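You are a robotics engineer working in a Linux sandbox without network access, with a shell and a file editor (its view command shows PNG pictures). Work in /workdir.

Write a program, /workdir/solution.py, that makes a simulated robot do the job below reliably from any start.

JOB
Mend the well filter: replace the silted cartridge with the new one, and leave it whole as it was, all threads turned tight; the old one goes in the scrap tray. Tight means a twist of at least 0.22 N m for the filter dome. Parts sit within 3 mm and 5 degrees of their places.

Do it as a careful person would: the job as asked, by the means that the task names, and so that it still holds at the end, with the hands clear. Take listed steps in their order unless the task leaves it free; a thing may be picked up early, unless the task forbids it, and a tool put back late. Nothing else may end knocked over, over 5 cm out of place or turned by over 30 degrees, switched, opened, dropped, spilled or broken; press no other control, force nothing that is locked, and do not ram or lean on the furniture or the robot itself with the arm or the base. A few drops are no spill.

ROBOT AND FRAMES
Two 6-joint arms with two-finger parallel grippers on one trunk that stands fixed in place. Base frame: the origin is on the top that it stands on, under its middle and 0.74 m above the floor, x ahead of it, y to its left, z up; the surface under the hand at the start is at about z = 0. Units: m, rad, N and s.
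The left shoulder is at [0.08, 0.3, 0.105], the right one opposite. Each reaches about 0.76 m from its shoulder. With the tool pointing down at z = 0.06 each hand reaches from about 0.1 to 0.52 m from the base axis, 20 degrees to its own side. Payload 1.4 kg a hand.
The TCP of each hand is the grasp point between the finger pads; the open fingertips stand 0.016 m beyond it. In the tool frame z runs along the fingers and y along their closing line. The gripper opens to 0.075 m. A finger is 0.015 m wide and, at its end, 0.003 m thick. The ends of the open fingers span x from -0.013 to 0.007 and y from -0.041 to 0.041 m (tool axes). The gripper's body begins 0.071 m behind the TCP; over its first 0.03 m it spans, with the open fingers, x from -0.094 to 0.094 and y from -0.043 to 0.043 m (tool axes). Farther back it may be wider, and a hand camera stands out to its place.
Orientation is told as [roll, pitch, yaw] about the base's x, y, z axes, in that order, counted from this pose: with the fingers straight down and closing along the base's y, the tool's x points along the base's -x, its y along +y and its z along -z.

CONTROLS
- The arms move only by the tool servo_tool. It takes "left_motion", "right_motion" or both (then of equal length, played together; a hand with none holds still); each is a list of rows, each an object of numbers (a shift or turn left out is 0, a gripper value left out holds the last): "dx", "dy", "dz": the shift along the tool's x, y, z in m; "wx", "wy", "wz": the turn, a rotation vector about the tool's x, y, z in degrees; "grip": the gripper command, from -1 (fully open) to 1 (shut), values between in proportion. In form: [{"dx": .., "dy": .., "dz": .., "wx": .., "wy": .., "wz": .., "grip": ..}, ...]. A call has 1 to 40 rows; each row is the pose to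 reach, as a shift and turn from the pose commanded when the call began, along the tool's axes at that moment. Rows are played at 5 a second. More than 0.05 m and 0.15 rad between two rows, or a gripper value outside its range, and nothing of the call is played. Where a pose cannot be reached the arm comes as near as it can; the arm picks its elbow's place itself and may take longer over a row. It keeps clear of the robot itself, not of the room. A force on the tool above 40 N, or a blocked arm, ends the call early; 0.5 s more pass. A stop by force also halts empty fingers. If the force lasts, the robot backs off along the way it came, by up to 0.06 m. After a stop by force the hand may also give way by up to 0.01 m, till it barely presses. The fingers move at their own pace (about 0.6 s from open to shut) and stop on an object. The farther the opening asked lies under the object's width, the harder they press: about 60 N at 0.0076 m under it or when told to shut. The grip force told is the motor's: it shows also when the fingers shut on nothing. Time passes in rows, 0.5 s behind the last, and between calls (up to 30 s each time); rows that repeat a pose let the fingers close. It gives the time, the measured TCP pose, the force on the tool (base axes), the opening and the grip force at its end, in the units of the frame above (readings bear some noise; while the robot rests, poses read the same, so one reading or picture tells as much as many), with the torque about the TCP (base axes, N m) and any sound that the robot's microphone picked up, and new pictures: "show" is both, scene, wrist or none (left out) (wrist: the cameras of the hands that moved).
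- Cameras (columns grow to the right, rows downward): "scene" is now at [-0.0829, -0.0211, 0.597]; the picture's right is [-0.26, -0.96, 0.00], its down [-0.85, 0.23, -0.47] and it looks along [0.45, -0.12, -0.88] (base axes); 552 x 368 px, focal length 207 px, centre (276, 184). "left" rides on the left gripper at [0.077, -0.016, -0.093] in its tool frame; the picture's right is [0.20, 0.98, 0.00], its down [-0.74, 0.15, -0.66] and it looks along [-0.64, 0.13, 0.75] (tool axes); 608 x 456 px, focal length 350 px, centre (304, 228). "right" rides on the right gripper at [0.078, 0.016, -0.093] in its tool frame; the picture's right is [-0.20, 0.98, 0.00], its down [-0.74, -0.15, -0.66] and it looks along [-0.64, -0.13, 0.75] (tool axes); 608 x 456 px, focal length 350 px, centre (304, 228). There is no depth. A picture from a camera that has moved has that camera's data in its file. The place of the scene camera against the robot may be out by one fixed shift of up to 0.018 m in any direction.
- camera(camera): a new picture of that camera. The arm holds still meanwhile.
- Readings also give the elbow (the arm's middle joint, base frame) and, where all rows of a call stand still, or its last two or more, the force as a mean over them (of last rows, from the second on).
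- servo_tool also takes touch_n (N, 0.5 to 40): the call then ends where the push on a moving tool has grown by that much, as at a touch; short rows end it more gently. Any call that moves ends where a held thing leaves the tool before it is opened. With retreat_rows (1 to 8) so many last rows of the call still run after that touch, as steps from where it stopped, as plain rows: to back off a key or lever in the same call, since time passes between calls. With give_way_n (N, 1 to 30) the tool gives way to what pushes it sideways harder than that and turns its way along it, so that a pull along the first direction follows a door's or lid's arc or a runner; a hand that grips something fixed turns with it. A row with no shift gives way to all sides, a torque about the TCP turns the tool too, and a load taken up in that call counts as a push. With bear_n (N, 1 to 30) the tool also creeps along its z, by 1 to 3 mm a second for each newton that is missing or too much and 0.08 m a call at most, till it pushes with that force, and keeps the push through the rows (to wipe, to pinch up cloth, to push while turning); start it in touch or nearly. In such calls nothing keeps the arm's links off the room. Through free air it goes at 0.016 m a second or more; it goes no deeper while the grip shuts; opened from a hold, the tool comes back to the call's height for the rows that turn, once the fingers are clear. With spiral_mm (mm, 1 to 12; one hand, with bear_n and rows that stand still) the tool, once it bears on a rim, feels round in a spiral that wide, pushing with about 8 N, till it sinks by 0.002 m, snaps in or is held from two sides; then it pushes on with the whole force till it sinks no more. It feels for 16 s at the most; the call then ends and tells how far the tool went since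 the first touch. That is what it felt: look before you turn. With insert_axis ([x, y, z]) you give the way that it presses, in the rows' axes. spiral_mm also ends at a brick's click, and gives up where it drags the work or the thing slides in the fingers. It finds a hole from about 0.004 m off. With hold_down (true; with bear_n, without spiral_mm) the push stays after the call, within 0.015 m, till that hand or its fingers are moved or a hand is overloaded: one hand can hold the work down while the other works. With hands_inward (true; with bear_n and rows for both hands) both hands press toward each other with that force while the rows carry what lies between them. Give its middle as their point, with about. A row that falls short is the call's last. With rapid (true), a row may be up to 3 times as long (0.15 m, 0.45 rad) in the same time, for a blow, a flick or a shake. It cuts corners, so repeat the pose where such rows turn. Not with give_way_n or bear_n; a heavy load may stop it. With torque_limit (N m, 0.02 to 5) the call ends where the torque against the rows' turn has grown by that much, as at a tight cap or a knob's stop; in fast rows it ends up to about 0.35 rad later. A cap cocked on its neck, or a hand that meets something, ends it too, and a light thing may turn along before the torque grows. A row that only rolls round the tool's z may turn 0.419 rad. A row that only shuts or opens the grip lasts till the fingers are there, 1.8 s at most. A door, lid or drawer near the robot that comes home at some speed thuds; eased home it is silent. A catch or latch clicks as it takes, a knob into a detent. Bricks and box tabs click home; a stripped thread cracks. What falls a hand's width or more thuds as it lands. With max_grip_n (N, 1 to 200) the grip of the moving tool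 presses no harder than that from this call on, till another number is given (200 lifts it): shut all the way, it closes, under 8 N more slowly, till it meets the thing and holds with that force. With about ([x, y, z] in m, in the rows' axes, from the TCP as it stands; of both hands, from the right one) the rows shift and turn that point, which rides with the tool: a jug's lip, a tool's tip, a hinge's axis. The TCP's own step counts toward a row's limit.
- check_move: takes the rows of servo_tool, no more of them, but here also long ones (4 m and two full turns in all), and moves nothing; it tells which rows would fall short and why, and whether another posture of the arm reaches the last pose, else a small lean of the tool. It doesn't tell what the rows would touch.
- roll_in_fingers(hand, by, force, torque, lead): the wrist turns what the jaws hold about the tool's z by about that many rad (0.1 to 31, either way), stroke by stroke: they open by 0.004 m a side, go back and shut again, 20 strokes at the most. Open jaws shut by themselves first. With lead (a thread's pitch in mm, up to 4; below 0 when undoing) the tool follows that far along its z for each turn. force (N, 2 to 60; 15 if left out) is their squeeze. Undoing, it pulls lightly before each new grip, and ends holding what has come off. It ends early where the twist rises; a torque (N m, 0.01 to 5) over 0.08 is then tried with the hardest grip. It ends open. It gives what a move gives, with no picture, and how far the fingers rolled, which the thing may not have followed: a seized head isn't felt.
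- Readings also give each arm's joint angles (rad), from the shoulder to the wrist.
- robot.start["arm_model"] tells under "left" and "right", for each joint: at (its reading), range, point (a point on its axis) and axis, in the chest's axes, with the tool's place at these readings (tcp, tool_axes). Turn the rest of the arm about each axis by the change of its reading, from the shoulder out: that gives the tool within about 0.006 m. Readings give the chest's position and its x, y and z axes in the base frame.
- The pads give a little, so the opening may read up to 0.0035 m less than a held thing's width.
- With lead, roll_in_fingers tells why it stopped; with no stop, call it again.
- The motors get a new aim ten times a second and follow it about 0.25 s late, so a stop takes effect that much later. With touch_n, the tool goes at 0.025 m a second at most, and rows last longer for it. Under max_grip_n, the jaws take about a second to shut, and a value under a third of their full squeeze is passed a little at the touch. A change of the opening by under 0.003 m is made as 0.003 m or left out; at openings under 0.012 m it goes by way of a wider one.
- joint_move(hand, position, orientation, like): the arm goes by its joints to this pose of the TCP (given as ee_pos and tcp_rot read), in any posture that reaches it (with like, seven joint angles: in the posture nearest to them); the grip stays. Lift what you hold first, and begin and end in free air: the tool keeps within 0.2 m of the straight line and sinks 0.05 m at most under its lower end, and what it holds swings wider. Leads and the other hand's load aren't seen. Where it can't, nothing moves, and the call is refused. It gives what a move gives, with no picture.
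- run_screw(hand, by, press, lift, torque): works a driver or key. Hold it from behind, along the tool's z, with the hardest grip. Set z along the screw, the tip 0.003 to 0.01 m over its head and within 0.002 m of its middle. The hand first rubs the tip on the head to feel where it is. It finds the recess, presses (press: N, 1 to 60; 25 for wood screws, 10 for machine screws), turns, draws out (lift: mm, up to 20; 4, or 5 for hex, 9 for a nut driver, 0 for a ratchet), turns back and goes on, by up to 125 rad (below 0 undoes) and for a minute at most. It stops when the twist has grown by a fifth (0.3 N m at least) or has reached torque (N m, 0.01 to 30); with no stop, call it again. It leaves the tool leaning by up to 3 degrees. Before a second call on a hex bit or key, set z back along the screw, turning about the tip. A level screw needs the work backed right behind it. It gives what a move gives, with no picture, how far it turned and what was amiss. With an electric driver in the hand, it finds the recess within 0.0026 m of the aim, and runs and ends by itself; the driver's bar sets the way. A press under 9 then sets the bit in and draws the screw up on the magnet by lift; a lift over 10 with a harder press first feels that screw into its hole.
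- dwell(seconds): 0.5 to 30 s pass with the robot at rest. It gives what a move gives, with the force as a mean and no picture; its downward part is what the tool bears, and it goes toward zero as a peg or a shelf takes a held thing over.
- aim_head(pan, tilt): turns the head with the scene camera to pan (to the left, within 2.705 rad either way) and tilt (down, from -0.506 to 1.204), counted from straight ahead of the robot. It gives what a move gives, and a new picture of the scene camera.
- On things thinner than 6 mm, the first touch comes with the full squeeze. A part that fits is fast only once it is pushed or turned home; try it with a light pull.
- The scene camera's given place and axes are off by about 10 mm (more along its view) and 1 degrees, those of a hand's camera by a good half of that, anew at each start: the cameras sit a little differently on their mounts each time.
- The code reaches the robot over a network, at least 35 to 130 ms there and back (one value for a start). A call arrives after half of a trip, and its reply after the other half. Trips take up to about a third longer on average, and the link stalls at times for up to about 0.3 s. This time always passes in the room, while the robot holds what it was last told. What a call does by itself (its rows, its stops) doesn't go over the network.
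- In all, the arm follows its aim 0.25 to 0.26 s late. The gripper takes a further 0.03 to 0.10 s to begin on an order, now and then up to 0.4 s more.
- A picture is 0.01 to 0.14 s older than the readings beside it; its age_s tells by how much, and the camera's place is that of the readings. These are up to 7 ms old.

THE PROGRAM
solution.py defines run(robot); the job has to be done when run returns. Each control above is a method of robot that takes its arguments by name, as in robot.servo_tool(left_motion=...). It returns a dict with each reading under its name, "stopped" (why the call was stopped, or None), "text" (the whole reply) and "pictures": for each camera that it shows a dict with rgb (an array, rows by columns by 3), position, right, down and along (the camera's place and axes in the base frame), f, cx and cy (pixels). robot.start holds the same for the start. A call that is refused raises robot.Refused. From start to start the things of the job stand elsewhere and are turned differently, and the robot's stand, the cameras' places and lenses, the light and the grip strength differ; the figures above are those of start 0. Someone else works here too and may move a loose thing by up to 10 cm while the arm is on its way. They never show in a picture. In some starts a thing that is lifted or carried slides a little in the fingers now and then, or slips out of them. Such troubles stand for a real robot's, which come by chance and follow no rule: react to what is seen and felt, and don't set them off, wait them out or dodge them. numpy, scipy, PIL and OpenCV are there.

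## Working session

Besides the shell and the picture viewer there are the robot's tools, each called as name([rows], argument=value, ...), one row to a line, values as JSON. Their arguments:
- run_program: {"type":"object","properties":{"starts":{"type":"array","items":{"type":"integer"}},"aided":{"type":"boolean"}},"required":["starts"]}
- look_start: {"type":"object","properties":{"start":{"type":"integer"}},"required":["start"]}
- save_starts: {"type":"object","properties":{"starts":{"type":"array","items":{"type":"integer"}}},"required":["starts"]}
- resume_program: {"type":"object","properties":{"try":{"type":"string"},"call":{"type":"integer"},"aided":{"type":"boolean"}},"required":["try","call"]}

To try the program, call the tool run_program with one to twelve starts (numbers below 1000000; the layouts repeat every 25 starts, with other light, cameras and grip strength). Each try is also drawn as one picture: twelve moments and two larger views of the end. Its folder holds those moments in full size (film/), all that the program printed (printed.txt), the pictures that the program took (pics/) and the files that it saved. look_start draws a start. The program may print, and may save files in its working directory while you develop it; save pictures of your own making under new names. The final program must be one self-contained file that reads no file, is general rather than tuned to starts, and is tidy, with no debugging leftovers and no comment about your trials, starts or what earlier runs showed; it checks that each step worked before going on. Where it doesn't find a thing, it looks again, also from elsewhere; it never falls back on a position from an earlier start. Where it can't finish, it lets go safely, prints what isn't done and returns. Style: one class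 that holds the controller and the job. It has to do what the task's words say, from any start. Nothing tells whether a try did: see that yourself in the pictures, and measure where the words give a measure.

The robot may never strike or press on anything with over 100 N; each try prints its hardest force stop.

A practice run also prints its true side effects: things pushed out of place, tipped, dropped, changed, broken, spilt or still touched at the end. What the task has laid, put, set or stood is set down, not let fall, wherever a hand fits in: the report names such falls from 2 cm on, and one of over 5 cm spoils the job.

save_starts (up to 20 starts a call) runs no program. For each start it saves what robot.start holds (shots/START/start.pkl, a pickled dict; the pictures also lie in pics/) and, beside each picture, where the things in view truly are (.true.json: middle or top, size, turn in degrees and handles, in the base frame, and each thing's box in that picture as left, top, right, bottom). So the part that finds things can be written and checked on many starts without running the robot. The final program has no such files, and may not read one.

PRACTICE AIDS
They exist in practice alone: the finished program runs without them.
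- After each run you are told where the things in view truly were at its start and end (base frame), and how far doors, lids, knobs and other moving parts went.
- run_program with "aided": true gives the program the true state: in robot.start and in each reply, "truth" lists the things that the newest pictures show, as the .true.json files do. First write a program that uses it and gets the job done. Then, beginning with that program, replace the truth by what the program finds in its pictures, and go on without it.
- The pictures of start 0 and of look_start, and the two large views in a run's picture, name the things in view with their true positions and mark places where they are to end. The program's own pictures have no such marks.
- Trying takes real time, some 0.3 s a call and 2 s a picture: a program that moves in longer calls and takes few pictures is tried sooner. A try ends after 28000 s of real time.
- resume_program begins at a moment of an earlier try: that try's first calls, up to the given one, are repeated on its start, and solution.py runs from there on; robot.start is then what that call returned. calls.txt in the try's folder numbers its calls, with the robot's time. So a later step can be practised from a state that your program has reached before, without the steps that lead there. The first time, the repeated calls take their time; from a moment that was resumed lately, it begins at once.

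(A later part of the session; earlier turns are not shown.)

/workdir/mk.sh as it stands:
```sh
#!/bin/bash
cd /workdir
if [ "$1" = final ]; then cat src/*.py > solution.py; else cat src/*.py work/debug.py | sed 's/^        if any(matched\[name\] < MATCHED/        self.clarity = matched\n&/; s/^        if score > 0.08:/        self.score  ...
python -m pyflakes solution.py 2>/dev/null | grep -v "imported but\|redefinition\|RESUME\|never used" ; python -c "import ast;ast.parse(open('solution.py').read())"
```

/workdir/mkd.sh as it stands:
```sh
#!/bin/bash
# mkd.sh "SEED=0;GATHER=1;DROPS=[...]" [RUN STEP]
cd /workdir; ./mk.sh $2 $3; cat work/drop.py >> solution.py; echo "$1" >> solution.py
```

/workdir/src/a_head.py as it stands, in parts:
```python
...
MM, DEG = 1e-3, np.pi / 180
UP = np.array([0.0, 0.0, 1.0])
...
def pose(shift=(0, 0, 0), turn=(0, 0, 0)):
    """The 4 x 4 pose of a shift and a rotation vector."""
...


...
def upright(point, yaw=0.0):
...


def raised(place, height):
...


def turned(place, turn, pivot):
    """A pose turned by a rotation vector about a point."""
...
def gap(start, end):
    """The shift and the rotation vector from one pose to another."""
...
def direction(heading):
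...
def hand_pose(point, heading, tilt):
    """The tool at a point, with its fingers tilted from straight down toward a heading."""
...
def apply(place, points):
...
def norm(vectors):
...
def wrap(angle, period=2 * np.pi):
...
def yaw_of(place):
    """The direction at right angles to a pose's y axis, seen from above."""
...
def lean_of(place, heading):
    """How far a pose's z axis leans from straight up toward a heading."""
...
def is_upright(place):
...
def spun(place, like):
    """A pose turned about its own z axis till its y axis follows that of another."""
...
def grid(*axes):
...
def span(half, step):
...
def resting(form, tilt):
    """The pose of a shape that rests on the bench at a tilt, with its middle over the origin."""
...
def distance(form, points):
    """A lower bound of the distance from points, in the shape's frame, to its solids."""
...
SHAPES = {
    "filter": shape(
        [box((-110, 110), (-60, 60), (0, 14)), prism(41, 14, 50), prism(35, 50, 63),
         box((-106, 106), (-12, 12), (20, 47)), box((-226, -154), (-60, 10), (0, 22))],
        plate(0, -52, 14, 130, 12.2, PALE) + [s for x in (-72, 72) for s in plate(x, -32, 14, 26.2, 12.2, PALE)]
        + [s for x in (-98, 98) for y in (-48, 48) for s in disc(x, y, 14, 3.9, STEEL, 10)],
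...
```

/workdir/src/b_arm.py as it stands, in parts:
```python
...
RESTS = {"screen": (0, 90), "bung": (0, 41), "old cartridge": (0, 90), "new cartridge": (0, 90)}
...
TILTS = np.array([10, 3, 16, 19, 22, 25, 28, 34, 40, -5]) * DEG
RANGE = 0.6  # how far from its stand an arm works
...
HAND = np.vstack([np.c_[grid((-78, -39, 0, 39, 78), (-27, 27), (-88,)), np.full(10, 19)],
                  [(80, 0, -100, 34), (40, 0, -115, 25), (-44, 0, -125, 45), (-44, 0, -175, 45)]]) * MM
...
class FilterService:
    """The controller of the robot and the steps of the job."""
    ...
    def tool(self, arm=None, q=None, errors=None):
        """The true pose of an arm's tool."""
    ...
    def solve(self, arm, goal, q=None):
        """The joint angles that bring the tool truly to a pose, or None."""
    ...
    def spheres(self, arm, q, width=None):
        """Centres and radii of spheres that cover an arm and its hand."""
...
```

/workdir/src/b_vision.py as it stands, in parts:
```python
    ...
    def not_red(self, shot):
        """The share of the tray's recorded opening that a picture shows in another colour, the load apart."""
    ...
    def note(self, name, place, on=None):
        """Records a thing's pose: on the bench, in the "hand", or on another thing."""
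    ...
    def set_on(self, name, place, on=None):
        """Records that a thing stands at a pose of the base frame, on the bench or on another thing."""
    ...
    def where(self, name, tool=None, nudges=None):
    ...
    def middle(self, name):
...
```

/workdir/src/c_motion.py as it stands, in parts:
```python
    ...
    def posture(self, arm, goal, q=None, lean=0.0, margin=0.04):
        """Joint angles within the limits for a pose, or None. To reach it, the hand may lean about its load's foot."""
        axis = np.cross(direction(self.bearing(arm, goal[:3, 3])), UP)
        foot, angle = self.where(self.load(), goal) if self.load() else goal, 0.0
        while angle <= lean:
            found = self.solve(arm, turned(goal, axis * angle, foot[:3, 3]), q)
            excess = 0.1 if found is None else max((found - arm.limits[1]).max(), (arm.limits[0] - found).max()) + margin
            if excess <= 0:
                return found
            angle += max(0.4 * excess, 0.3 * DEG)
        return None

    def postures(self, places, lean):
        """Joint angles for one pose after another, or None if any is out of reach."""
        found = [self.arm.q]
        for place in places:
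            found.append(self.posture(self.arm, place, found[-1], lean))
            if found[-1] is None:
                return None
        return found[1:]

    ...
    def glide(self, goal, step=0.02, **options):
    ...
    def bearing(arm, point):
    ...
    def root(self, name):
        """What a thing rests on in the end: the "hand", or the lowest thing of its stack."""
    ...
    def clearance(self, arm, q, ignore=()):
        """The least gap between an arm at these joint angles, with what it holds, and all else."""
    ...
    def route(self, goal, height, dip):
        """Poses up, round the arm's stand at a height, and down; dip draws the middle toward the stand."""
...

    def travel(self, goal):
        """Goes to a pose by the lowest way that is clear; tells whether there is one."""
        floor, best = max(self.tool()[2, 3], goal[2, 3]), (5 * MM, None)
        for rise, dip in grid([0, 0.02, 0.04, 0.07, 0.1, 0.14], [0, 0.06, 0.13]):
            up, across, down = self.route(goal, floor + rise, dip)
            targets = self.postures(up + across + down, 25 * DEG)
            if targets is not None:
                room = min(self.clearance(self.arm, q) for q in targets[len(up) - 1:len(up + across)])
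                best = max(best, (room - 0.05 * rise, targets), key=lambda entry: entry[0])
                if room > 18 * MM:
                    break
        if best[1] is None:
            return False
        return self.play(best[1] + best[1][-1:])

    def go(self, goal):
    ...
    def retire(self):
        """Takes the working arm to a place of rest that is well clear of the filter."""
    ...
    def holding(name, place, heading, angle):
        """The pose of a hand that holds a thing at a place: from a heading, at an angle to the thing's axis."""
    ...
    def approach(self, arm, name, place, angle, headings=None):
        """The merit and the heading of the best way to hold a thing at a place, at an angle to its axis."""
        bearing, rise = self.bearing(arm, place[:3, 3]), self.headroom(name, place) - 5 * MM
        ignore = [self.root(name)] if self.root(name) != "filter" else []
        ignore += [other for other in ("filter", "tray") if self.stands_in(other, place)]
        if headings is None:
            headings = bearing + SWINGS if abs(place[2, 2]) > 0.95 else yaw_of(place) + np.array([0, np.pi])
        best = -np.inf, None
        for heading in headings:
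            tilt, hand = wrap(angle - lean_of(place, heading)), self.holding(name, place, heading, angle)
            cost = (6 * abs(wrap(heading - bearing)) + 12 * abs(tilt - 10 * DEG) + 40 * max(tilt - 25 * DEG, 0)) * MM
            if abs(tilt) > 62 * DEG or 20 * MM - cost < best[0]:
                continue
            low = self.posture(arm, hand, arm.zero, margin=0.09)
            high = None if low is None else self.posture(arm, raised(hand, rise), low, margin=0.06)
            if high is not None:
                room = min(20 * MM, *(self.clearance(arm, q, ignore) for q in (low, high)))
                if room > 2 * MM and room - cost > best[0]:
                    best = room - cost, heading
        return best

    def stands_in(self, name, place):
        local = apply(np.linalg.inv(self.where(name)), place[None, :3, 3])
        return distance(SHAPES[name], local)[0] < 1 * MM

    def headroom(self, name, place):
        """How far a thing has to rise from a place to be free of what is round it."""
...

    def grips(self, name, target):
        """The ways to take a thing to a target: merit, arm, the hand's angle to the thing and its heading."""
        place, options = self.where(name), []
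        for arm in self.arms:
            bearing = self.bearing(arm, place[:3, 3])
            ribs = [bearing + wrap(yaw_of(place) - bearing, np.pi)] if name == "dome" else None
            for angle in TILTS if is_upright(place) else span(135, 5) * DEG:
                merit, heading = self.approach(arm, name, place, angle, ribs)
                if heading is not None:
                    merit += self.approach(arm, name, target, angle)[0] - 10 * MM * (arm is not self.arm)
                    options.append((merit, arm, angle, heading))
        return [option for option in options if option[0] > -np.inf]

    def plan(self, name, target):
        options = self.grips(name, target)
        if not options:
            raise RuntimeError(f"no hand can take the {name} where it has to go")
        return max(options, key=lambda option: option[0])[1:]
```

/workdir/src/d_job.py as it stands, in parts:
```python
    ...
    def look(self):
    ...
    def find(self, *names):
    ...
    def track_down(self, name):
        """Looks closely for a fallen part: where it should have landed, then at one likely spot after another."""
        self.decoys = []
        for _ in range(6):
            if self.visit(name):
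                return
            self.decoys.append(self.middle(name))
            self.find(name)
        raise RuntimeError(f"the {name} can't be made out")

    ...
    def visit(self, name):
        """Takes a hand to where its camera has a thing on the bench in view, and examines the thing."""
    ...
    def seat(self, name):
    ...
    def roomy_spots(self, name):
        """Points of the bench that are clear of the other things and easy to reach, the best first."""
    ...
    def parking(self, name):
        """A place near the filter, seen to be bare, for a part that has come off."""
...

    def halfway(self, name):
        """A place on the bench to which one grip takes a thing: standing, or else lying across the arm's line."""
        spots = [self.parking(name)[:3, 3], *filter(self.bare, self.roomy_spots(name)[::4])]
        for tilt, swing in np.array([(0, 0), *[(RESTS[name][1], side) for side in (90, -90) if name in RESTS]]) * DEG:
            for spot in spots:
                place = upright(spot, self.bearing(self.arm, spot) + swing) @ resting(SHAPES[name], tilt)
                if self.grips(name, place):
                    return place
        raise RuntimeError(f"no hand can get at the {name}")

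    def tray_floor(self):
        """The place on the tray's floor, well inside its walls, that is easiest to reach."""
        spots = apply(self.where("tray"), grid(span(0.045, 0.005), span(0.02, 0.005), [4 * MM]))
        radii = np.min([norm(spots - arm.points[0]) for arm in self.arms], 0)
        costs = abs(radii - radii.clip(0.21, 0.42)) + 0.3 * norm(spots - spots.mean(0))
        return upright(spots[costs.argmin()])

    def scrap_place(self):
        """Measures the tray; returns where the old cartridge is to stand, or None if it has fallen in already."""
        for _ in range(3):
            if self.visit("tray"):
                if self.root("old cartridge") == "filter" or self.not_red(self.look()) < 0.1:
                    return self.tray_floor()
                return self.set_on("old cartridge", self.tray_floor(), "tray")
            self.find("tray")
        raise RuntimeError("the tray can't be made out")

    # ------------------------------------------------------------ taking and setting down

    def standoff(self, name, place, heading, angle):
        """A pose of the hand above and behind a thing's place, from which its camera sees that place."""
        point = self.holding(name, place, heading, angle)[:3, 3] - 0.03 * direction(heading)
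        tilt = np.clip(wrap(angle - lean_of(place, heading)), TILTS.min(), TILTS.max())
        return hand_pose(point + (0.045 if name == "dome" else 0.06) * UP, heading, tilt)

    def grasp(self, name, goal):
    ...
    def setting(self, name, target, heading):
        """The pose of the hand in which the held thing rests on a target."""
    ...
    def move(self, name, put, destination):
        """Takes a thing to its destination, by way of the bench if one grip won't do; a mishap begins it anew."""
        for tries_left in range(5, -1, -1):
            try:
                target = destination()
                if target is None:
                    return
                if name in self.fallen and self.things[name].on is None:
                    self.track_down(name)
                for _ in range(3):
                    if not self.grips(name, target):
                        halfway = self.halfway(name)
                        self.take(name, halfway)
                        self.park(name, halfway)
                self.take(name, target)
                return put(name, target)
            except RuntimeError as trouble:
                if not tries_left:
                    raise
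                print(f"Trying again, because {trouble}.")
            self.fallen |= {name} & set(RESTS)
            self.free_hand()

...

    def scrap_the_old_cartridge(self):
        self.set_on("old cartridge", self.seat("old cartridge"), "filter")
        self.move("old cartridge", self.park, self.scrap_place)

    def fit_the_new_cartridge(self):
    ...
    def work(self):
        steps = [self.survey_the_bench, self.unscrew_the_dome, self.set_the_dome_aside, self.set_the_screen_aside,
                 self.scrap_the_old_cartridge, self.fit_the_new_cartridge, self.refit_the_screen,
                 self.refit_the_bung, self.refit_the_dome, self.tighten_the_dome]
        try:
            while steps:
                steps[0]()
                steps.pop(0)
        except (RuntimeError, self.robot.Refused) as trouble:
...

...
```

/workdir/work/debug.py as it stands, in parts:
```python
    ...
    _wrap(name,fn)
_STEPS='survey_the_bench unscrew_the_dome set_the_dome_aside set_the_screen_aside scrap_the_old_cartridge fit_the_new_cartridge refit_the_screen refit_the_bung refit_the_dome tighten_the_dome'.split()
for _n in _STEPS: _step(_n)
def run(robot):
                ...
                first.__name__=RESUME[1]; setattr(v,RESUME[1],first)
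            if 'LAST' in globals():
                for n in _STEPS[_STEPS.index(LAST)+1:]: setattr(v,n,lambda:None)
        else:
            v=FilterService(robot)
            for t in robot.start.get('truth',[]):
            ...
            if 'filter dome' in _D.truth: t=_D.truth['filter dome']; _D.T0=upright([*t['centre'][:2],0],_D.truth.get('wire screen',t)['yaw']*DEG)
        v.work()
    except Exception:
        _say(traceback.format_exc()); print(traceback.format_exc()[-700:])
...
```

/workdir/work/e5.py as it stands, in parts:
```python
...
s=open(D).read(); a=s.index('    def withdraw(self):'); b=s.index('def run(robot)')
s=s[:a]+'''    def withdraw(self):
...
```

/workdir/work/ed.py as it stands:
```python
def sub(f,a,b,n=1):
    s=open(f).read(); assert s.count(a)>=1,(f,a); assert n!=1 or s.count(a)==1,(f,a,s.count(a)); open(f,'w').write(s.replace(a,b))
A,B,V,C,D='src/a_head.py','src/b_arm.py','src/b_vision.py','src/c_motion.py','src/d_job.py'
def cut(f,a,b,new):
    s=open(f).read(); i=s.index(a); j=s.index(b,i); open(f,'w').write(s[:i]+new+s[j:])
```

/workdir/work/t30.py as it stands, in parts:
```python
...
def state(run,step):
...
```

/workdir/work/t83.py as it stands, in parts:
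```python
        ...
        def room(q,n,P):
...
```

```bash
cd /workdir && cat > work/t101.py <<'P'
exec(open('work/t30.py').read())
import collections
rng=np.random.default_rng(int(sys.argv[1]))
def play(self,targets,grip=None,**k):
    for q in targets: self.low=min(self.low,self.spheres(self.arm,q)[0][14:14+2+len(HAND),2].min()) 
    if len(targets): self.arm.q=targets[-1]
    return True
FilterService.play=play; FilterService.bare=lambda s,p,radius=0:True; FilterService.lookouts=lambda s:[None]; FilterService.pick_out=lambda *a,**k:False
def use(s,arm):
    if arm is not s.arm: s.retire(); s.arm=arm
FilterService.use=use
def carry(v,name,target):
    arm,angle,heading=v.plan(name,target); v.use(arm); place=v.where(name); v.stage='standoff'
    v.go(v.standoff(name,place,heading,angle)); goal=v.holding(name,place,heading,angle); v.stage='down'
    v.glide(raised(goal,0.04)); v.glide(goal); e=norm(gap(v.tool(),goal)[1])/DEG
    v.note(name,np.linalg.inv(v.tool())@spun(place,v.tool()),'hand'); v.stage='lift'; v.glide(raised(v.tool(),v.headroom(name,place)))
    held=v.things[name]; v.note(name,target); a=np.arctan2(-held.place[0,2],-held.place[2,2])
    h2=next((h for h in (v.approach(v.arm,name,target,a+d*DEG)[1] for d in (0,3,-3)) if h is not None),None); v.things[name]=held; v.stage='bring'
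    if h2 is None: raise RuntimeError('no heading')
    v.go(raised(v.setting(name,target,h2),v.headroom(name,target))); v.stage='lower'; v.glide(v.setting(name,target,h2))
    v.set_on(name,v.where(name)); v.stage='letgo'; v.glide(raised(v.tool(),0.04)); v.glide(pose(0.02*UP-0.03*direction(yaw_of(v.tool())))@v.tool(),lean=25*DEG)
    b1,b2=(v.bearing(v.arm,p[:3,3]) for p in (place,target))
    return f"[{angle/DEG:.0f}: s{wrap(heading-b1)/DEG:.0f} t{wrap(angle-lean_of(place,heading))/DEG:.0f} > s{wrap(h2-b2)/DEG:.0f} t{wrap(angle-lean_of(target,h2))/DEG:.0f}]"
runs=sorted(glob.glob('runs/04[13]_start*/state_fit_the_new_cartridge.pkl')); C=collections.Counter()
for k in range(int(sys.argv[2])):
    run=runs[rng.integers(len(runs))].split('/')[1]; v=state(run,'fit_the_new_cartridge'); v.low=1
    for a in v.arms: a.width=0.075
    name,tilt=[('new cartridge',90),('screen',90),('screen',180),('bung',41)][k%4]
    if name!='new cartridge': del v.things['bung']
    if name=='bung': v.set_on('screen',v.seat('screen'),'filter')
    while True:
        p=v.pivot+np.r_[rng.normal(0,0.13,2),0]; r=norm((p-v.arm.points[0])[:2])
        if 0.18<r<0.48 and p[0]>0.05 and min(distance(SHAPES[o],apply(np.linalg.inv(v.where(o)),p[None]+0.01*UP))[0] for o in v.things if o!=name)>0.04: break
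    yaw=rng.uniform(-np.pi,np.pi); v.note(name,upright(p,yaw)@resting(SHAPES[name],tilt*DEG)); t0=time.time(); out=[]; v.stage=''
    try:
        target=v.seat(name)
        for _ in range(3):
            v.stage='plan'
            if not v.grips(name,target): out.append(carry(v,name,v.halfway(name)))
        out.append(carry(v,name,target)); res='ok'
    except RuntimeError as e: res=f'FAIL {v.stage} {e}'
    C[name[:3],tilt,res[:14]]+=1
    print(run[-3:],name[:3],tilt,f"r{r:.2f} top{wrap(yaw-v.bearing(v.arm,p))/DEG:.0f}",*out,res,f"{time.time()-t0:.0f}s",flush=True)
print(sorted(C.items()))
P
(timeout 560 python work/t101.py 0 24 > work/o0.txt 2>&1 & timeout 560 python work/t101.py 1 24 > work/o1.txt 2>&1; wait); cat work/o0.txt work/o1.txt
```

```text
283 new 90 r0.37 top30 [90: s33 t0 > s97 t0] FAIL standoff there is no clear way for the arm 20s
277 scr 90 r0.29 top84 [100: s89 t10 > s96 t10] [100: s96 t10 > s96 t10] [100: s96 t10 > s96 t10] FAIL letgo no hand can take the screen where it has to go 28s
279 scr 180 r0.46 top-163 [-130: s50 t50 > s-84 t-40] [-80: s-84 t10 > s-84 t10] [-80: s-84 t10 > s-84 t10] FAIL letgo no hand can take the screen where it has to go 75s
285 bun 41 r0.46 top126 [-35: s-53 t6 > s-90 t-35] [10: s50 t10 > s50 t10] [10: s50 t10 > s50 t10] FAIL letgo no hand can take the bung where it has to go 18s
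252 new 90 r0.31 top-128 FAIL standoff there is no clear way for the arm 9s
286 scr 90 r0.36 top-123 FAIL standoff there is no clear way for the arm 12s
262 scr 180 r0.36 top-6 [-135: s70 t45 > s-84 t-45] FAIL standoff there is no clear way for the arm 40s
262 bun 41 r0.43 top-24 [80: s-25 t39 > s92 t39] [25: s92 t-16 > s0 t25] [10: s0 t10 > s0 t10] FAIL letgo no hand can take the bung where it has to go 26s
262 new 90 r0.37 top-58 FAIL plan no hand can get at the new cartridge 33s
276 scr 90 r0.19 top-140 FAIL standoff there is no clear way for the arm 12s
272 scr 180 r0.40 top-88 FAIL bring there is no clear way for the arm 29s
267 bun 41 r0.45 top39 FAIL bring there is no clear way for the arm 25s
250 new 90 r0.27 top64 [110: s71 t20 > s97 t20] [105: s97 t15 > s97 t15] [105: s97 t15 > s97 t15] FAIL letgo no hand can take the new cartridge where it has to go 38s
269 scr 90 r0.36 top75 [110: s80 t20 > s96 t20] [100: s96 t10 > s96 t10] [100: s96 t10 > s96 t10] FAIL letgo no hand can take the screen where it has to go 30s
275 scr 180 r0.39 top-139 [-135: s15 t45 > s-84 t-45] FAIL standoff there is no clear way for the arm 31s
284 bun 41 r0.34 top-41 [35: s-43 t-6 > s-15 t35] [10: s0 t10 > s0 t10] [10: s0 t10 > s0 t10] FAIL letgo no hand can take the bung where it has to go 15s
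275 new 90 r0.35 top-133 [-85: s43 t5 > s-83 t5] FAIL standoff there is no clear way for the arm 27s
250 scr 90 r0.47 top-108 [105: s44 t15 > s40 t15] [60: s-96 t-30 > s15 t60] ok 23s
285 scr 180 r0.35 top91 FAIL standoff there is no clear way for the arm 18s
267 bun 41 r0.38 top72 [25: s74 t-16 > s0 t25] [10: s0 t10 > s0 t10] [10: s0 t10 > s0 t10] FAIL letgo no hand can take the bung where it has to go 24s
272 new 90 r0.28 top62 FAIL plan no hand can get at the new cartridge 21s
274 scr 90 r0.21 top141 [-50: s-34 t40 > s-90 t-50] [19: s0 t19 > s0 t19] ok 6s
272 scr 180 r0.31 top107 [-135: s-70 t45 > s-85 t-45] [-90: s16 t-0 > s16 t0] [-90: s16 t-0 > s-84 t0] FAIL standoff there is no clear way for the arm 43s
277 bun 41 r0.24 top89 [25: s92 t-16 > s0 t25] [10: s0 t10 > s0 t10] [10: s0 t10 > s0 t10] FAIL letgo no hand can take the bung where it has to go 15s
282 new 90 r0.47 top132 FAIL standoff there is no clear way for the arm 12s
278 scr 90 r0.47 top-163 [-110: s14 t-20 > s55 t-20] [-60: s55 t30 > s90 t-60] FAIL plan there is no clear way to a place of rest 35s
259 scr 180 r0.31 top-116 FAIL bring there is no clear way for the arm 31s
276 bun 41 r0.37 top162 FAIL standoff there is no clear way for the arm 11s
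252 new 90 r0.23 top-179 [-110: s1 t-20 > s-83 t-20] FAIL standoff there is no clear way for the arm 31s
276 scr 90 r0.19 top-157 [-95: s19 t-5 > s-85 t-5] FAIL plan there is no clear way to a place of rest 45s
284 scr 180 r0.40 top15 FAIL standoff there is no clear way for the arm 55s
250 bun 41 r0.30 top129 [-35: s-49 t6 > s-70 t-35] [10: s0 t10 > s0 t10] [10: s0 t10 > s0 t10] FAIL letgo no hand can take the bung where it has to go 23s
264 new 90 r0.38 top177 [-95: s-3 t-5 > s-83 t-5] FAIL standoff there is no clear way for the arm 31s
267 scr 90 r0.31 top92 [100: s98 t10 > s98 t10] [100: s98 t10 > s98 t10] [100: s98 t10 > s98 t10] FAIL letgo no hand can take the screen where it has to go 44s
265 scr 180 r0.44 top-31 [-130: s0 t50 > s85 t-40] FAIL bring there is no clear way for the arm 36s
283 bun 41 r0.26 top110 [-50: s-68 t-9 > s-70 t-50] [10: s0 t10 > s0 t10] [10: s0 t10 > s0 t10] FAIL letgo no hand can take the bung where it has to go 16s
284 new 90 r0.34 top156 [-95: s-22 t-5 > s-84 t-5] FAIL standoff there is no clear way for the arm 23s
264 scr 90 r0.29 top152 [-85: s-25 t5 > s-84 t5] [-55: s-84 t35 > s-90 t-55] [10: s0 t10 > s0 t10] ok 19s
255 scr 180 r0.38 top-64 [-135: s70 t45 > s-83 t-45] FAIL standoff there is no clear way for the arm 33s
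277 bun 41 r0.19 top165 [-40: s-14 t1 > s-70 t-40] [10: s0 t10 > s0 t10] [10: s0 t10 > s0 t10] FAIL letgo no hand can take the bung where it has to go 12s
269 new 90 r0.40 top20 [110: s21 t20 > s96 t20] [50: s96 t-40 > s30 t50] ok 11s
```

```bash
cd /workdir && cat > work/t102.py <<'P'
exec(open('work/t101.py').read().split("runs=sorted")[0])
def trav(old,v,goal):
    q0=v.arm.q; ok=old(v,goal)
    if not ok:
        floor=max(v.tool()[2,3],goal[2,3]); b=v.bearing(v.arm,goal[:3,3])
        print('  travel fails; q',np.round(q0/DEG),'goal r',round(norm((goal[:3,3]-v.arm.points[0])[:2]),2),'z',round(goal[2,3],3),'s',round(wrap(yaw_of(goal)-b)/DEG),'q',None if (g:=v.posture(v.arm,goal,v.arm.zero,25*DEG)) is None else np.round(g/DEG), 'room',None if g is None else round(v.clearance(v.arm,g)*1e3), 'room0',round(v.clearance(v.arm,q0)*1e3))
        for rise in (0,0.04,0.1):
            up,ac,dn=v.route(goal,floor+rise,0); q=q0; out=None; room=[]
            for i,p in enumerate(up+ac+dn):
                n=v.posture(v.arm,p,q,25*DEG)
                if n is None: s=v.solve(v.arm,p,q); out=(i,len(up),len(ac),len(dn),None if s is None else np.round(s/DEG)); break
                q=n; room.append(round(v.clearance(v.arm,q)*1e3))
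            print('    ',rise,out,room[len(up)-1:len(up+ac)])
    return ok
o=FilterService.travel; FilterService.travel=lambda v,g:trav(o,v,g)
FilterService.go=lambda v,g:v.travel(g) or (_ for _ in ()).throw(RuntimeError('no way'))
exec("runs=sorted"+open('work/t101.py').read().split("runs=sorted")[1])
P
python - <<'P'
exec(open('/workdir/work/ed.py').read())
sub(C,"apply(np.linalg.inv(self.where(name)), place[None, :3, 3])","apply(np.linalg.inv(self.where(name)), place[None, :3, 3] * [1, 1, 0])")
P
(timeout 400 python work/t102.py 0 12 > work/o0.txt 2>&1 & timeout 400 python work/t102.py 1 9 > work/o1.txt 2>&1; wait); cat work/o0.txt work/o1.txt | cut -c1-170
```

```text
  travel fails; q [ -2.   1. 112.  65.  90. -81.] goal r 0.27 z 0.084 s -101 q None room None room0 33
     0 (7, 1, 28, 1, array([   0.,    6.,  107.,   78.,   91., -121.])) [33, 32, 30, 29, 27, 25, 23]
     0.04 (9, 3, 28, 3, array([   0.,    5.,   99.,   87.,   91., -121.])) [67, 66, 65, 63, 62, 60, 58]
     0.1 (12, 6, 28, 6, array([   0.,    7.,   84.,  101.,   91., -121.])) [98, 99, 99, 99, 99, 99, 99]
283 new 90 r0.37 top30 [90: s33 t0 > s97 t0] FAIL standoff no way 17s
277 scr 90 r0.29 top84 [100: s89 t10 > s96 t10] [100: s96 t10 > s96 t10] [100: s96 t10 > s96 t10] FAIL letgo no hand can take the screen where it has to go 26s
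279 scr 180 r0.46 top-163 [-130: s50 t50 > s-84 t-40] [-80: s-84 t10 > s-84 t10] [-80: s-84 t10 > s-84 t10] FAIL letgo no hand can take the screen where it has to go 70s
285 bun 41 r0.46 top126 [-35: s-53 t6 > s-90 t-35] ok 4s
  travel fails; q [-21.  28.  69.  73.  90.   2.] goal r 0.32 z 0.084 s -129 q None room None room0 30
     0 (22, 1, 22, 2, array([-48.,   2., 104.,  72.,  86., 122.])) [30, 31, 31, 31, 32, 32, 32, 33, 33, 33, 33, 33, 39, 48, 57, 58, 59, 60, 61, 62, 62, 63]
     0.04 (24, 3, 22, 4, array([-48.,   3.,  95.,  81.,  86., 122.])) [70, 69, 69, 68, 68, 67, 71, 73, 73, 73, 73, 73, 73, 73, 73, 72, 77, 87, 90, 90, 89, 87]
     0.1 (27, 6, 22, 7, array([-48.,   6.,  77.,  95.,  86., 122.])) [76, 76, 77, 78, 79, 80, 81, 82, 83, 85, 86, 87, 87, 88, 89, 90, 90, 89, 88, 87, 86, 85]
252 new 90 r0.31 top-128 FAIL standoff no way 7s
  travel fails; q [-15.  29.  69.  68.  90.   3.] goal r 0.36 z 0.088 s -124 q None room None room0 29
     0 (21, 1, 21, 2, array([ 31.,  18.,  85.,  77.,  85., 117.])) [29, 28, 28, 27, 36, 50, 55, 54, 57, 64, 61, 65, 72, 71, 66, 51, 44, 44, 44, 46, 50]
     0.04 (22, 2, 21, 4, array([ 31.,  19.,  75.,  87.,  85., 116.])) [69, 68, 68, 67, 66, 66, 70, 69, 69, 75, 79, 90, 91, 89, 86, 82, 78, 76, 74, 73, 73]
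     0.1 (25, 5, 21, 7, array([ 31.,  25.,  53., 103.,  85., 116.])) [96, 97, 97, 97, 97, 97, 97, 96, 96, 96, 96, 96, 96, 97, 97, 97, 97, 98, 98, 98, 98]
286 scr 90 r0.36 top-123 FAIL standoff no way 8s
  travel fails; q [-60.  17. 113.  72.  51.  57.] goal r 0.27 z 0.088 s 92 q [-32.  -0. 112.  67.  81. -86.] room 29 room0 32
     0 (9, 1, 29, 1, array([-61.,  -9., 134.,  55.,  52., 124.])) [32, 31, 28, 24, 21, 17, 16, 14, 12]
     0.04 (11, 3, 29, 2, array([-61., -11., 127.,  65.,  52., 124.])) [63, 61, 63, 61, 58, 56, 54, 53, 51]
     0.1 (14, 6, 29, 5, array([-61., -13., 114.,  79.,  52., 124.])) [98, 98, 99, 99, 99, 99, 98, 98, 98]
262 scr 180 r0.36 top-6 [-135: s70 t45 > s-84 t-45] FAIL standoff no way 36s
262 bun 41 r0.43 top-24 [80: s-25 t39 > s92 t39] [25: s92 t-16 > s0 t25] ok 16s
262 new 90 r0.37 top-58 FAIL plan no hand can get at the new cartridge 31s
  travel fails; q [-18.  30.  67.  70.  80. -32.] goal r 0.2 z 0.088 s -142 q None room None room0 30
     0 (28, 1, 29, 2, array([-31., -21., 124.,  76.,  86., 123.])) [30, 30, 29, 33, 37, 40, 43, 43, 46, 48, 49, 44, 37, 31, 25, 21, 21, 21, 21, 21, 22, 22, 25, 29, 31, 31
     0.04 (30, 3, 29, 4, array([-31., -20., 114.,  85.,  86., 123.])) [70, 70, 69, 68, 68, 67, 66, 68, 65, 61, 58, 54, 53, 53, 53, 50, 46, 41, 40, 40, 41, 41, 42, 42, 43,
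     0.1 (33, 6, 29, 7, array([-31., -16.,  97.,  98.,  86., 123.])) [87, 88, 89, 87, 87, 87, 88, 88, 89, 90, 90, 91, 92, 92, 93, 94, 95, 96, 96, 97, 98, 98, 98, 97, 97, 
276 scr 90 r0.19 top-140 FAIL standoff no way 8s
  travel fails; q [114. -34. 143.  53. 131.  68.] goal r 0.18 z 0.052 s -80 q [134.  13. 129.  73. 120. -33.] room 13 room0 13
     0 None [13, 12, 11, 5, 0, -3, -3, -5, -6, -5, -5, -8, -12, -15, -14, -15, -16, -16, -14, -11, -5, -2, -1, 3, 9, 16]
     0.04 None [13, 11, 10, 11, 6, 2, -1, -1, 0, 2, -4, -10, -13, -13, -13, -11, -10, -13, -14, -13, -10, -5, 1, 5, 14, 20]
     0.1 (25, 6, 25, 7, array([126.,  -2., 107.,  97., 119., -16.])) [13, 11, 10, 11, 6, 2, -1, -1, 1, 2, -4, -10, -10, -8, -3, 1, 7, 13, 14, 16]
272 scr 180 r0.40 top-88 FAIL bring no way 26s
  travel fails; q [ 81.  23.  92.  35.  67. -36.] goal r 0.22 z 0.057 s 89 q [ -58.   -4.  125.   68.   58. -107.] room 39 room0 10
     0 None [10, 1, -1, 3, -14, -22, -27, -22, -14, -7, 2, -3, -9, -5, 3, 6, 9, 14, 20, 23, 9, -7, -7, -7, -7, -7, -7, 4, 0, -15, -22, -20, -7, 4, 18, 30, 37, 39, 39, 39,
     0.04 None [11, 8, -2, -8, -5, 5, 5, 5, 5, 18, 19, 6, 6, 7, 9, 18, 28, 33, 39, 33, 33, 33, 33, 33, 33, 33, 33, 19, 4, -3, -4, -4, -3, 8, 22, 37, 48, 51, 53, 60, 70, 7
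     0.1 None [5, -7, -17, -16, -3, 11, 21, 29, 43, 42, 39, 36, 32, 32, 46, 46, 56, 59, 60, 61, 62, 63, 64, 66, 67, 60, 55, 55, 55, 55, 55, 55, 55, 55, 55, 55, 56, 68, 81
267 bun 41 r0.45 top39 FAIL bring no way 21s
[(('bun', 41, 'FAIL bring no '), 1), (('bun', 41, 'ok'), 2), (('new', 90, 'FAIL plan no h'), 1), (('new', 90, 'FAIL standoff '), 2), (('scr', 90, 'FAIL letgo no '), 1), (
272 new 90 r0.28 top62 FAIL plan no hand can get at the new cartridge 19s
274 scr 90 r0.21 top141 [-50: s-34 t40 > s-90 t-50] [19: s0 t19 > s0 t19] ok 6s
  travel fails; q [-33.   4. 108.  69.  91. -89.] goal r 0.27 z 0.088 s 92 q [-41.   5. 108.  68.  86.  83.] room 29 room0 29
     0 (5, 1, 28, 1, array([ -32.,   -2.,  114.,   67.,   90., -120.])) [29, 28, 27, 26, 25]
     0.04 (6, 2, 28, 3, array([ -32.,   -2.,  106.,   76.,   90., -120.])) [63, 63, 62, 61, 61]
     0.1 (9, 5, 28, 6, array([ -32.,   -1.,   90.,   90.,   90., -120.])) [72, 73, 74, 74, 75]
272 scr 180 r0.31 top107 [-135: s-70 t45 > s-85 t-45] [-90: s16 t-0 > s16 t0] [-90: s16 t-0 > s-84 t0] FAIL standoff no way 39s
277 bun 41 r0.24 top89 [25: s92 t-16 > s30 t25] ok 6s
  travel fails; q [12. 24. 73. 82. 90. 11.] goal r 0.35 z 0.084 s 133 q None room None room0 12
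     0 (20, 1, 21, 3, array([ 31.,   9.,  95.,  74.,  86., 119.])) [12, 15, 19, 23, 27, 32, 37, 43, 49, 55, 62, 66, 65, 64, 65, 65, 61, 55, 49, 44]
     0.04 (22, 3, 21, 5, array([ 31.,  10.,  85.,  83.,  86., 119.])) [18, 21, 24, 28, 33, 37, 42, 47, 52, 57, 64, 70, 78, 80, 75, 68, 61, 55, 57, 59]
     0.1 (25, 6, 21, 8, array([ 31.,  14.,  65.,  98.,  86., 119.])) [28, 31, 34, 37, 41, 46, 51, 57, 63, 69, 74, 80, 86, 92, 91, 86, 87, 90, 87, 84]
282 new 90 r0.47 top132 FAIL standoff no way 8s
  travel fails; q [ 49.  26. 108.  83.  39.  45.] goal r 0.29 z 0.21 s 0 q [-0.  1. 83. 79. 90. -0.] room -28 room0 13
     0 (3, 6, 20, 1, array([ 49.,  20., 100.,  97.,  39.,  45.])) []
     0.04 (3, 8, 20, 3, array([ 49.,  20., 100.,  98.,  39.,  45.])) []
     0.1 (3, 11, 20, 6, array([49., 20., 99., 98., 39., 45.])) []
  travel fails; q [ 49.  26. 108.  83.  39.  45.] goal r 0.29 z 0.21 s 0 q [-20.   1.  83.  79.  90.  -0.] room -88 room0 13
     0 (3, 6, 21, 1, array([ 49.,  20., 100.,  97.,  39.,  45.])) []
     0.04 (3, 8, 21, 3, array([ 49.,  20., 100.,  98.,  39.,  45.])) []
     0.1 (3, 11, 21, 6, array([49., 20., 99., 98., 39., 45.])) []
  travel fails; q [ 49.  26. 108.  83.  39.  45.] goal r 0.29 z 0.21 s 0 q [20.  1. 83. 79. 90. -0.] room 55 room0 13
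     0 (3, 6, 20, 1, array([ 49.,  20., 100.,  97.,  39.,  45.])) []
     0.04 (3, 8, 20, 3, array([ 49.,  20., 100.,  98.,  39.,  45.])) []
     0.1 (3, 11, 20, 6, array([49., 20., 99., 98., 39., 45.])) []
  travel fails; q [ 49.  26. 108.  83.  39.  45.] goal r 0.29 z 0.21 s 0 q [-45.   1.  83.  79.  90.  -0.] room -113 room0 13
     0 (3, 6, 26, 1, array([ 49.,  20., 100.,  97.,  39.,  45.])) []
     0.04 (3, 8, 26, 3, array([ 49.,  20., 100.,  98.,  39.,  45.])) []
     0.1 (3, 11, 26, 6, array([49., 20., 99., 98., 39., 45.])) []
  travel fails; q [ 49.  26. 108.  83.  39.  45.] goal r 0.29 z 0.21 s 0 q [45.  1. 83. 79. 90. -0.] room 97 room0 13
     0 (3, 6, 20, 1, array([ 49.,  20., 100.,  97.,  39.,  45.])) []
     0.04 (3, 8, 20, 3, array([ 49.,  20., 100.,  98.,  39.,  45.])) []
     0.1 (3, 11, 20, 6, array([49., 20., 99., 98., 39., 45.])) []
278 scr 90 r0.47 top-163 [-110: s14 t-20 > s55 t-20] [-60: s55 t30 > s90 t-60] FAIL plan there is no clear way to a place of rest 36s
  travel fails; q [39. 37. 96. 83. 45. 47.] goal r 0.36 z 0.052 s 93 q [  58.   25.   91.   74.   56. -106.] room 28 room0 18
     0 (12, 1, 30, 2, array([ 41.,  17., 114.,  67.,  44., 131.])) [18, 17, 16, 17, 14, 11, 12, 10, 15, 22, 22, 7]
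     0.04 (13, 2, 30, 4, array([ 41.,  13., 109.,  76.,  44., 131.])) [37, 37, 34, 26, 32, 29, 32, 33, 34, 32, 36, 27]
     0.1 (5, 6, 30, 7, array([ 39.,  30.,  83., 103.,  45.,  47.])) []
259 scr 180 r0.31 top-116 FAIL bring no way 28s
276 bun 41 r0.37 top1 [45: s1 t4 > s30 t45] ok 15s
  travel fails; q [-30.   7. 112.  68.  71.  72.] goal r 0.27 z 0.084 s 101 q [ -26.    4.  109.   73.   71. -103.] room 33 room0 31
     0 (8, 1, 28, 1, array([-32.,  -1., 119.,  69.,  73., 122.])) [31, 31, 31, 30, 28, 26, 24, 21]
     0.04 (9, 2, 28, 3, array([-32.,  -2., 111.,  78.,  73., 122.])) [61, 62, 64, 64, 62, 61, 59, 57]
     0.1 (13, 6, 28, 6, array([-32.,  -1.,  96.,  92.,  73., 122.])) [85, 85, 84, 83, 83, 83, 82, 82]
252 new 90 r0.23 top-179 [-110: s1 t-20 > s-83 t-20] FAIL standoff no way 27s
[(('bun', 41, 'ok'), 2), (('new', 90, 'FAIL plan no h'), 1), (('new', 90, 'FAIL standoff '), 2), (('scr', 90, 'FAIL plan ther'), 1), (('scr', 90, 'ok'), 1), (('scr', 180,
```

```bash
cd /workdir && cat > work/t103.py <<'P'
exec(open('work/t30.py').read())
v=state('043_start278','fit_the_new_cartridge'); a=v.arm; a.q=np.array([49,26,108,83,39,45])*DEG
T=v.tool(); print(T, v.bearing(a,T[:3,3])/DEG); g=raised(T,0.07)
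for b in (v.bearing(a,T[:3,3]),a.q[0]):
  axis=np.cross(direction(b),UP)
  for an in (0,5,10,15,20,25): print(an,np.round(v.solve(a,turned(g,axis*an*DEG,g[:3,3]))/DEG))
P
python work/t103.py
```

```text
[[-0.468  0.265 -0.843  0.123]
 [ 0.129  0.964  0.232 -0.023]
 [ 0.874  0.    -0.486  0.111]
 [ 0.     0.     0.     1.   ]] 77.26713054254236
0 [49. 20. 99. 98. 39. 45.]
5 [ 48.  19. 101.  95.  37.  42.]
10 [ 48.  18. 102.  93.  36.  39.]
15 [ 48.  17. 103.  91.  34.  36.]
20 [ 48.  16. 105.  89.  32.  33.]
25 [ 47.  15. 106.  86.  30.  30.]
0 [49. 20. 99. 98. 39. 45.]
5 [ 49.  18. 100.  94.  39.  45.]
10 [ 49.  15. 102.  91.  39.  45.]
15 [ 49.  12. 103.  87.  39.  45.]
20 [ 49.  10. 105.  83.  39.  45.]
25 [ 49.   7. 106.  79.  39.  45.]
```

```bash
cd /workdir && cat > work/e51.py <<'P'
exec(open('work/ed.py').read())
sub(C,'''        axis = np.cross(direction(self.bearing(arm, goal[:3, 3])), UP)
''','''        axis = np.cross(direction(self.bearing(arm, goal[:3, 3] - 0.16 * goal[:3, 2])), UP)
''')
sub(C,'''    def postures(self, places, lean):
        """Joint angles for one pose after another, or None if any is out of reach."""
        found = [self.arm.q]
''','''    def postures(self, places, lean, first=None):
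        """Joint angles for one pose after another, or None if any is out of reach."""
        found = [first]
''')
sub(C,'''    def travel(self, goal):''','''    def by_joints(self, up, across, down):
        """Joint angles for a route on which the wrist can't keep to the poses across."""
        first, last = self.postures(up, 25 * DEG), self.postures(across[-1:] + down, 25 * DEG, self.arm.zero)
        return first and last and first + list(np.linspace(first[-1], last[0], len(across) + 1)[1:-1]) + last

    def travel(self, goal):''')
sub(C,'''            targets = self.postures(up + across + down, 25 * DEG)
''','''            targets = self.postures(up + across + down, 25 * DEG) or self.by_joints(up, across, down)
''')
sub(C,'''        best = -np.inf, None
        for heading in headings:
''','''        best = -np.inf, None
        for heading in headings if norm(place[:3, 3] - arm.points[0]) < RANGE else []:
''')
sub(C,'''    def grips(self, name, target):
        """The ways to take a thing to a target: merit, arm, the hand's angle to the thing and its heading."""
        place, options = self.where(name), []
''','''    def grips(self, name, place, target):
        """The ways to take a thing from a place to a target: merit, arm, the hand's angle to it and its heading."""
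        options = []
''')
sub(C,'span(135, 5) * DEG','span(130, 10) * DEG')
sub(C,'options = self.grips(name, target)','options = self.grips(name, self.where(name), target)')
cut(D,'    def halfway(','    def scrap_place(','''    def halfway(self, name):
        """A place on the bench to which one grip takes a thing: standing, or else lying so that it can be stood up."""
        now = self.where(name)
        spots = [self.parking(name)[:3, 3], self.middle(name) * [1, 1, 0]]
        spots += filter(self.bare, self.roomy_spots(name)[::5])
        for place in map(upright, spots):
            if self.grips(name, now, place):
                return place
        for spot in spots if not is_upright(now) else []:
            for yaw in np.arange(0, 360, 30) * DEG:
                place = upright(spot, yaw) @ resting(SHAPES[name], RESTS[name][1] * DEG)
                if self.grips(name, place, upright(spot)) and self.grips(name, now, place):
                    return place
        raise RuntimeError(f"no hand can get at the {name}")

''')
cut(D,'    def scrap_place(','    # ------------------------------------------------------------ taking','''    def scrap_place(self):
        """Measures the tray; returns the place on its floor, well inside its walls, that is easiest to reach."""
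        for _ in range(3):
            if self.visit("tray"):
                break
            self.find("tray")
        else:
            raise RuntimeError("the tray can't be made out")
        lying = not is_upright(self.where("old cartridge"))
        spots = apply(self.where("tray"), grid(span(0.045, 0.005), span(0.01 if lying else 0.02, 0.005), [4 * MM]))
        radii = np.min([norm(spots - arm.points[0]) for arm in self.arms], 0)
        spot = spots[np.argmin(abs(radii - radii.clip(0.21, 0.42)) + 0.3 * norm(spots - spots.mean(0)))]
        return upright(spot, yaw_of(self.where("tray"))) @ resting(SHAPES["old cartridge"], lying * np.pi / 2)

''')
sub(D,'''        self.decoys = []
        for _ in range(6):
''','''        self.decoys = []
        if name == "old cartridge" and self.visit("tray") and self.not_red(self.look()) > 0.1:
            return self.note(name, pose(), "tray")
        for _ in range(6):
''')
sub(D,'''        point = self.holding(name, place, heading, angle)[:3, 3] - 0.03 * direction(heading)
        tilt = np.clip(wrap(angle - lean_of(place, heading)), TILTS.min(), TILTS.max())
        return hand_pose(point + (0.045 if name == "dome" else 0.06) * UP, heading, tilt)
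''','''        shift = (0.045 if name == "dome" else 0.06) * UP - 0.03 * direction(heading)
        return pose(shift) @ self.holding(name, place, heading, angle)
''')
sub(D,'''                target = destination()
                if target is None:
                    return
                if name in self.fallen and self.things[name].on is None:
                    self.track_down(name)
                for _ in range(3):
                    if not self.grips(name, target):
''','''                if name in self.fallen and self.root(name) != "filter":
                    self.track_down(name)
                    if self.things[name].on == "tray":
                        return
                target = destination()
                for _ in range(3):
                    if not self.grips(name, self.where(name), target):
''')
P
python work/e51.py; sed -i 's/v.grips(name,target)/v.grips(name,v.where(name),target)/' work/t101.py
(timeout 570 python work/t101.py 0 24 > work/o0.txt 2>&1 & timeout 570 python work/t101.py 1 24 > work/o1.txt 2>&1; wait); cat work/o0.txt work/o1.txt | cut -c1-170
```

```text
283 new 90 r0.37 top30 [90: s33 t0 > s-118 t0] [50: s-118 t-40 > s30 t50] ok 9s
277 scr 90 r0.29 top84 [-90: s-91 t0 > s-46 t0] [60: s134 t-30 > s-50 t60] ok 5s
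279 scr 180 r0.46 top-163 [-130: s50 t50 > s-61 t-40] [50: s119 t-40 > s-50 t50] ok 17s
285 bun 41 r0.46 top126 [-30: s-53 t11 > s-90 t-30] ok 1s
252 new 90 r0.31 top-128 [50: s-132 t-40 > s50 t50] ok 2s
286 scr 90 r0.36 top-123 [50: s-126 t-40 > s-15 t50] ok 2s
262 scr 180 r0.36 top101 [130: s90 t-50 > s82 t40] FAIL bring there is no clear way for the arm 92s
262 bun 41 r0.43 top-24 [80: s-25 t39 > s39 t39] [20: s39 t-21 > s0 t20] ok 10s
262 new 90 r0.37 top-58 FAIL plan no hand can get at the new cartridge 69s
276 scr 90 r0.19 top-140 [50: s-145 t-40 > s30 t50] ok 2s
272 scr 180 r0.40 top89 FAIL plan no hand can get at the screen 33s
267 bun 41 r0.45 top39 FAIL bring there is no clear way for the arm 17s
250 new 90 r0.27 top64 [-100: s-109 t-10 > s-26 t-10] [-50: s-26 t40 > s-90 t-50] [16: s0 t16 > s0 t16] ok 17s
269 scr 90 r0.36 top75 [-80: s-100 t10 > s-55 t10] [60: s125 t-30 > s30 t60] ok 7s
275 scr 180 r0.39 top-139 FAIL plan no hand can get at the screen 73s
284 bun 41 r0.34 top-41 [40: s-43 t-1 > s30 t40] ok 4s
275 new 90 r0.35 top-133 [-80: s43 t10 > s-29 t10] [-50: s-29 t40 > s-90 t-50] [19: s0 t19 > s0 t19] ok 12s
250 scr 90 r0.47 top-108 FAIL plan no hand can get at the screen 56s
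285 scr 180 r0.35 top-109 [-130: s0 t50 > s-57 t-40] [50: s123 t-40 > s0 t50] ok 36s
267 bun 41 r0.38 top72 FAIL standoff there is no clear way for the arm 11s
275 new 90 r0.32 top147 [-80: s-30 t10 > s-29 t10] [-50: s-29 t40 > s-90 t-50] [19: s0 t19 > s0 t19] ok 16s
272 scr 90 r0.43 top-160 FAIL plan no hand can get at the screen 30s
255 scr 180 r0.37 top-34 [-130: s70 t50 > s-83 t-40] [60: s97 t-30 > s-30 t60] ok 17s
264 bun 41 r0.40 top-2 [40: s-2 t-1 > s15 t40] ok 2s
[(('bun', 41, 'FAIL bring the'), 1), (('bun', 41, 'FAIL standoff '), 1), (('bun', 41, 'ok'), 4), (('new', 90, 'FAIL plan no h'), 1), (('new', 90, 'ok'), 5), (('scr', 90, 
272 new 90 r0.28 top62 FAIL plan no hand can get at the new cartridge 41s
274 scr 90 r0.21 top141 [-50: s-34 t40 > s-90 t-50] [19: s0 t19 > s0 t19] ok 4s
272 scr 180 r0.31 top19 FAIL plan no hand can get at the screen 27s
277 bun 41 r0.24 top89 [20: s92 t-21 > s30 t20] ok 3s
282 new 90 r0.47 top132 FAIL standoff there is no clear way for the arm 12s
278 scr 90 r0.47 top41 [-110: s14 t-20 > s-13 t-20] [-50: s-13 t40 > s90 t-50] [10: s0 t10 > s50 t10] ok 23s
259 scr 180 r0.31 top24 [130: s-90 t-50 > s-10 t40] [60: s134 t-30 > s0 t60] ok 26s
276 bun 41 r0.37 top1 [50: s1 t9 > s30 t50] ok 11s
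252 new 90 r0.23 top-179 [-110: s1 t-20 > s-70 t-20] [-60: s-70 t30 > s-90 t-60] [10: s0 t10 > s50 t10] ok 6s
276 scr 90 r0.19 top-157 [-100: s19 t-10 > s45 t-10] FAIL standoff there is no clear way for the arm 25s
284 scr 180 r0.40 top-53 FAIL plan no hand can get at the screen 121s
250 bun 41 r0.30 top-116 [30: s-117 t-11 > s0 t30] ok 4s
264 new 90 r0.38 top177 [-90: s-3 t0 > s-26 t0] [-50: s-26 t40 > s-90 t-50] [10: s0 t10 > s0 t10] ok 6s
267 scr 90 r0.31 top92 [-80: s-82 t10 > s-42 t10] [50: s138 t-40 > s50 t50] ok 8s
265 scr 180 r0.44 top-31 FAIL plan no hand can get at the screen 27s
283 bun 41 r0.26 top110 [-50: s-68 t-9 > s-70 t-50] [10: s0 t10 > s0 t10] ok 4s
284 new 90 r0.34 top156 [-80: s-22 t10 > s72 t10] [-60: s72 t30 > s-90 t-60] [10: s0 t10 > s0 t10] ok 18s
264 scr 90 r0.29 top152 [-90: s-25 t0 > s-81 t0] [-50: s-81 t40 > s-90 t-50] [10: s0 t10 > s0 t10] ok 5s
255 scr 180 r0.38 top-64 [-130: s90 t50 > s-83 t-40] [60: s97 t-30 > s-30 t60] ok 16s
277 bun 41 r0.19 top165 [-40: s-14 t1 > s-70 t-40] [10: s0 t10 > s15 t10] ok 3s
269 new 90 r0.40 top20 [110: s21 t20 > s-93 t20] [50: s-93 t-40 > s30 t50] ok 17s
284 scr 90 r0.37 top4 [100: s-81 t10 > s-10 t10] [60: s130 t-30 > s0 t60] ok 12s
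269 scr 180 r0.37 top-56 FAIL plan no hand can get at the screen 65s
284 bun 41 r0.34 top69 [-40: s-109 t1 > s-90 t-40] [10: s0 t10 > s0 t10] ok 6s
[(('bun', 41, 'ok'), 6), (('new', 90, 'FAIL plan no h'), 1), (('new', 90, 'FAIL standoff '), 1), (('new', 90, 'ok'), 4), (('scr', 90, 'FAIL standoff '), 1), (('scr', 90, 
```

```bash
cd /workdir && cat > work/e52.py <<'P'
exec(open('work/ed.py').read())
sub(C,'span(130, 10) * DEG','span(50 if name == "bung" else 130, 10) * DEG')
sub(D,'''    def scrap_the_old_cartridge(self):
        self.set_on("old cartridge", self.seat("old cartridge"), "filter")
        self.move("old cartridge", self.park, self.scrap_place)
''','''    def take_out_the_old_cartridge(self):
        """Scraps it at once, unless it falls where no hand gets at it before the other parts are gone."""
        self.set_on("old cartridge", self.seat("old cartridge"), "filter")
        try:
            self.scrap_the_old_cartridge()
        except RuntimeError:
            if self.things["old cartridge"].on:
                raise

    def scrap_the_old_cartridge(self):
        if self.things["old cartridge"].on != "tray":
            self.move("old cartridge", self.park, self.scrap_place)
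''')
sub(D,'''                 self.scrap_the_old_cartridge, self.fit_the_new_cartridge, self.refit_the_screen,
                 self.refit_the_bung, self.refit_the_dome, self.tighten_the_dome]''','''                 self.take_out_the_old_cartridge, self.fit_the_new_cartridge, self.refit_the_screen,
                 self.refit_the_bung, self.refit_the_dome, self.tighten_the_dome, self.scrap_the_old_cartridge]''')
sub('work/debug.py','set_the_screen_aside scrap_the_old_cartridge','set_the_screen_aside take_out_the_old_cartridge')
sub('work/debug.py',"""            if 'LAST' in globals():
                for n in _STEPS[_STEPS.index(LAST)+1:]: setattr(v,n,lambda:None)
""","")
sub('work/debug.py',"""        v.work()
""","""        if 'LAST' in globals():
            for n in _STEPS[_STEPS.index(LAST)+1:]: setattr(v,n,lambda:None)
        v.work()
""")
P
python work/e52.py; ./mkd.sh "SEED=1;GATHER=0;LAST='refit_the_bung';DROPS=[['old cartridge','new cartridge'],['old cartridge','new cartridge'],['screen'],['skip screen','screen']]"
```

```text
(no output)
```

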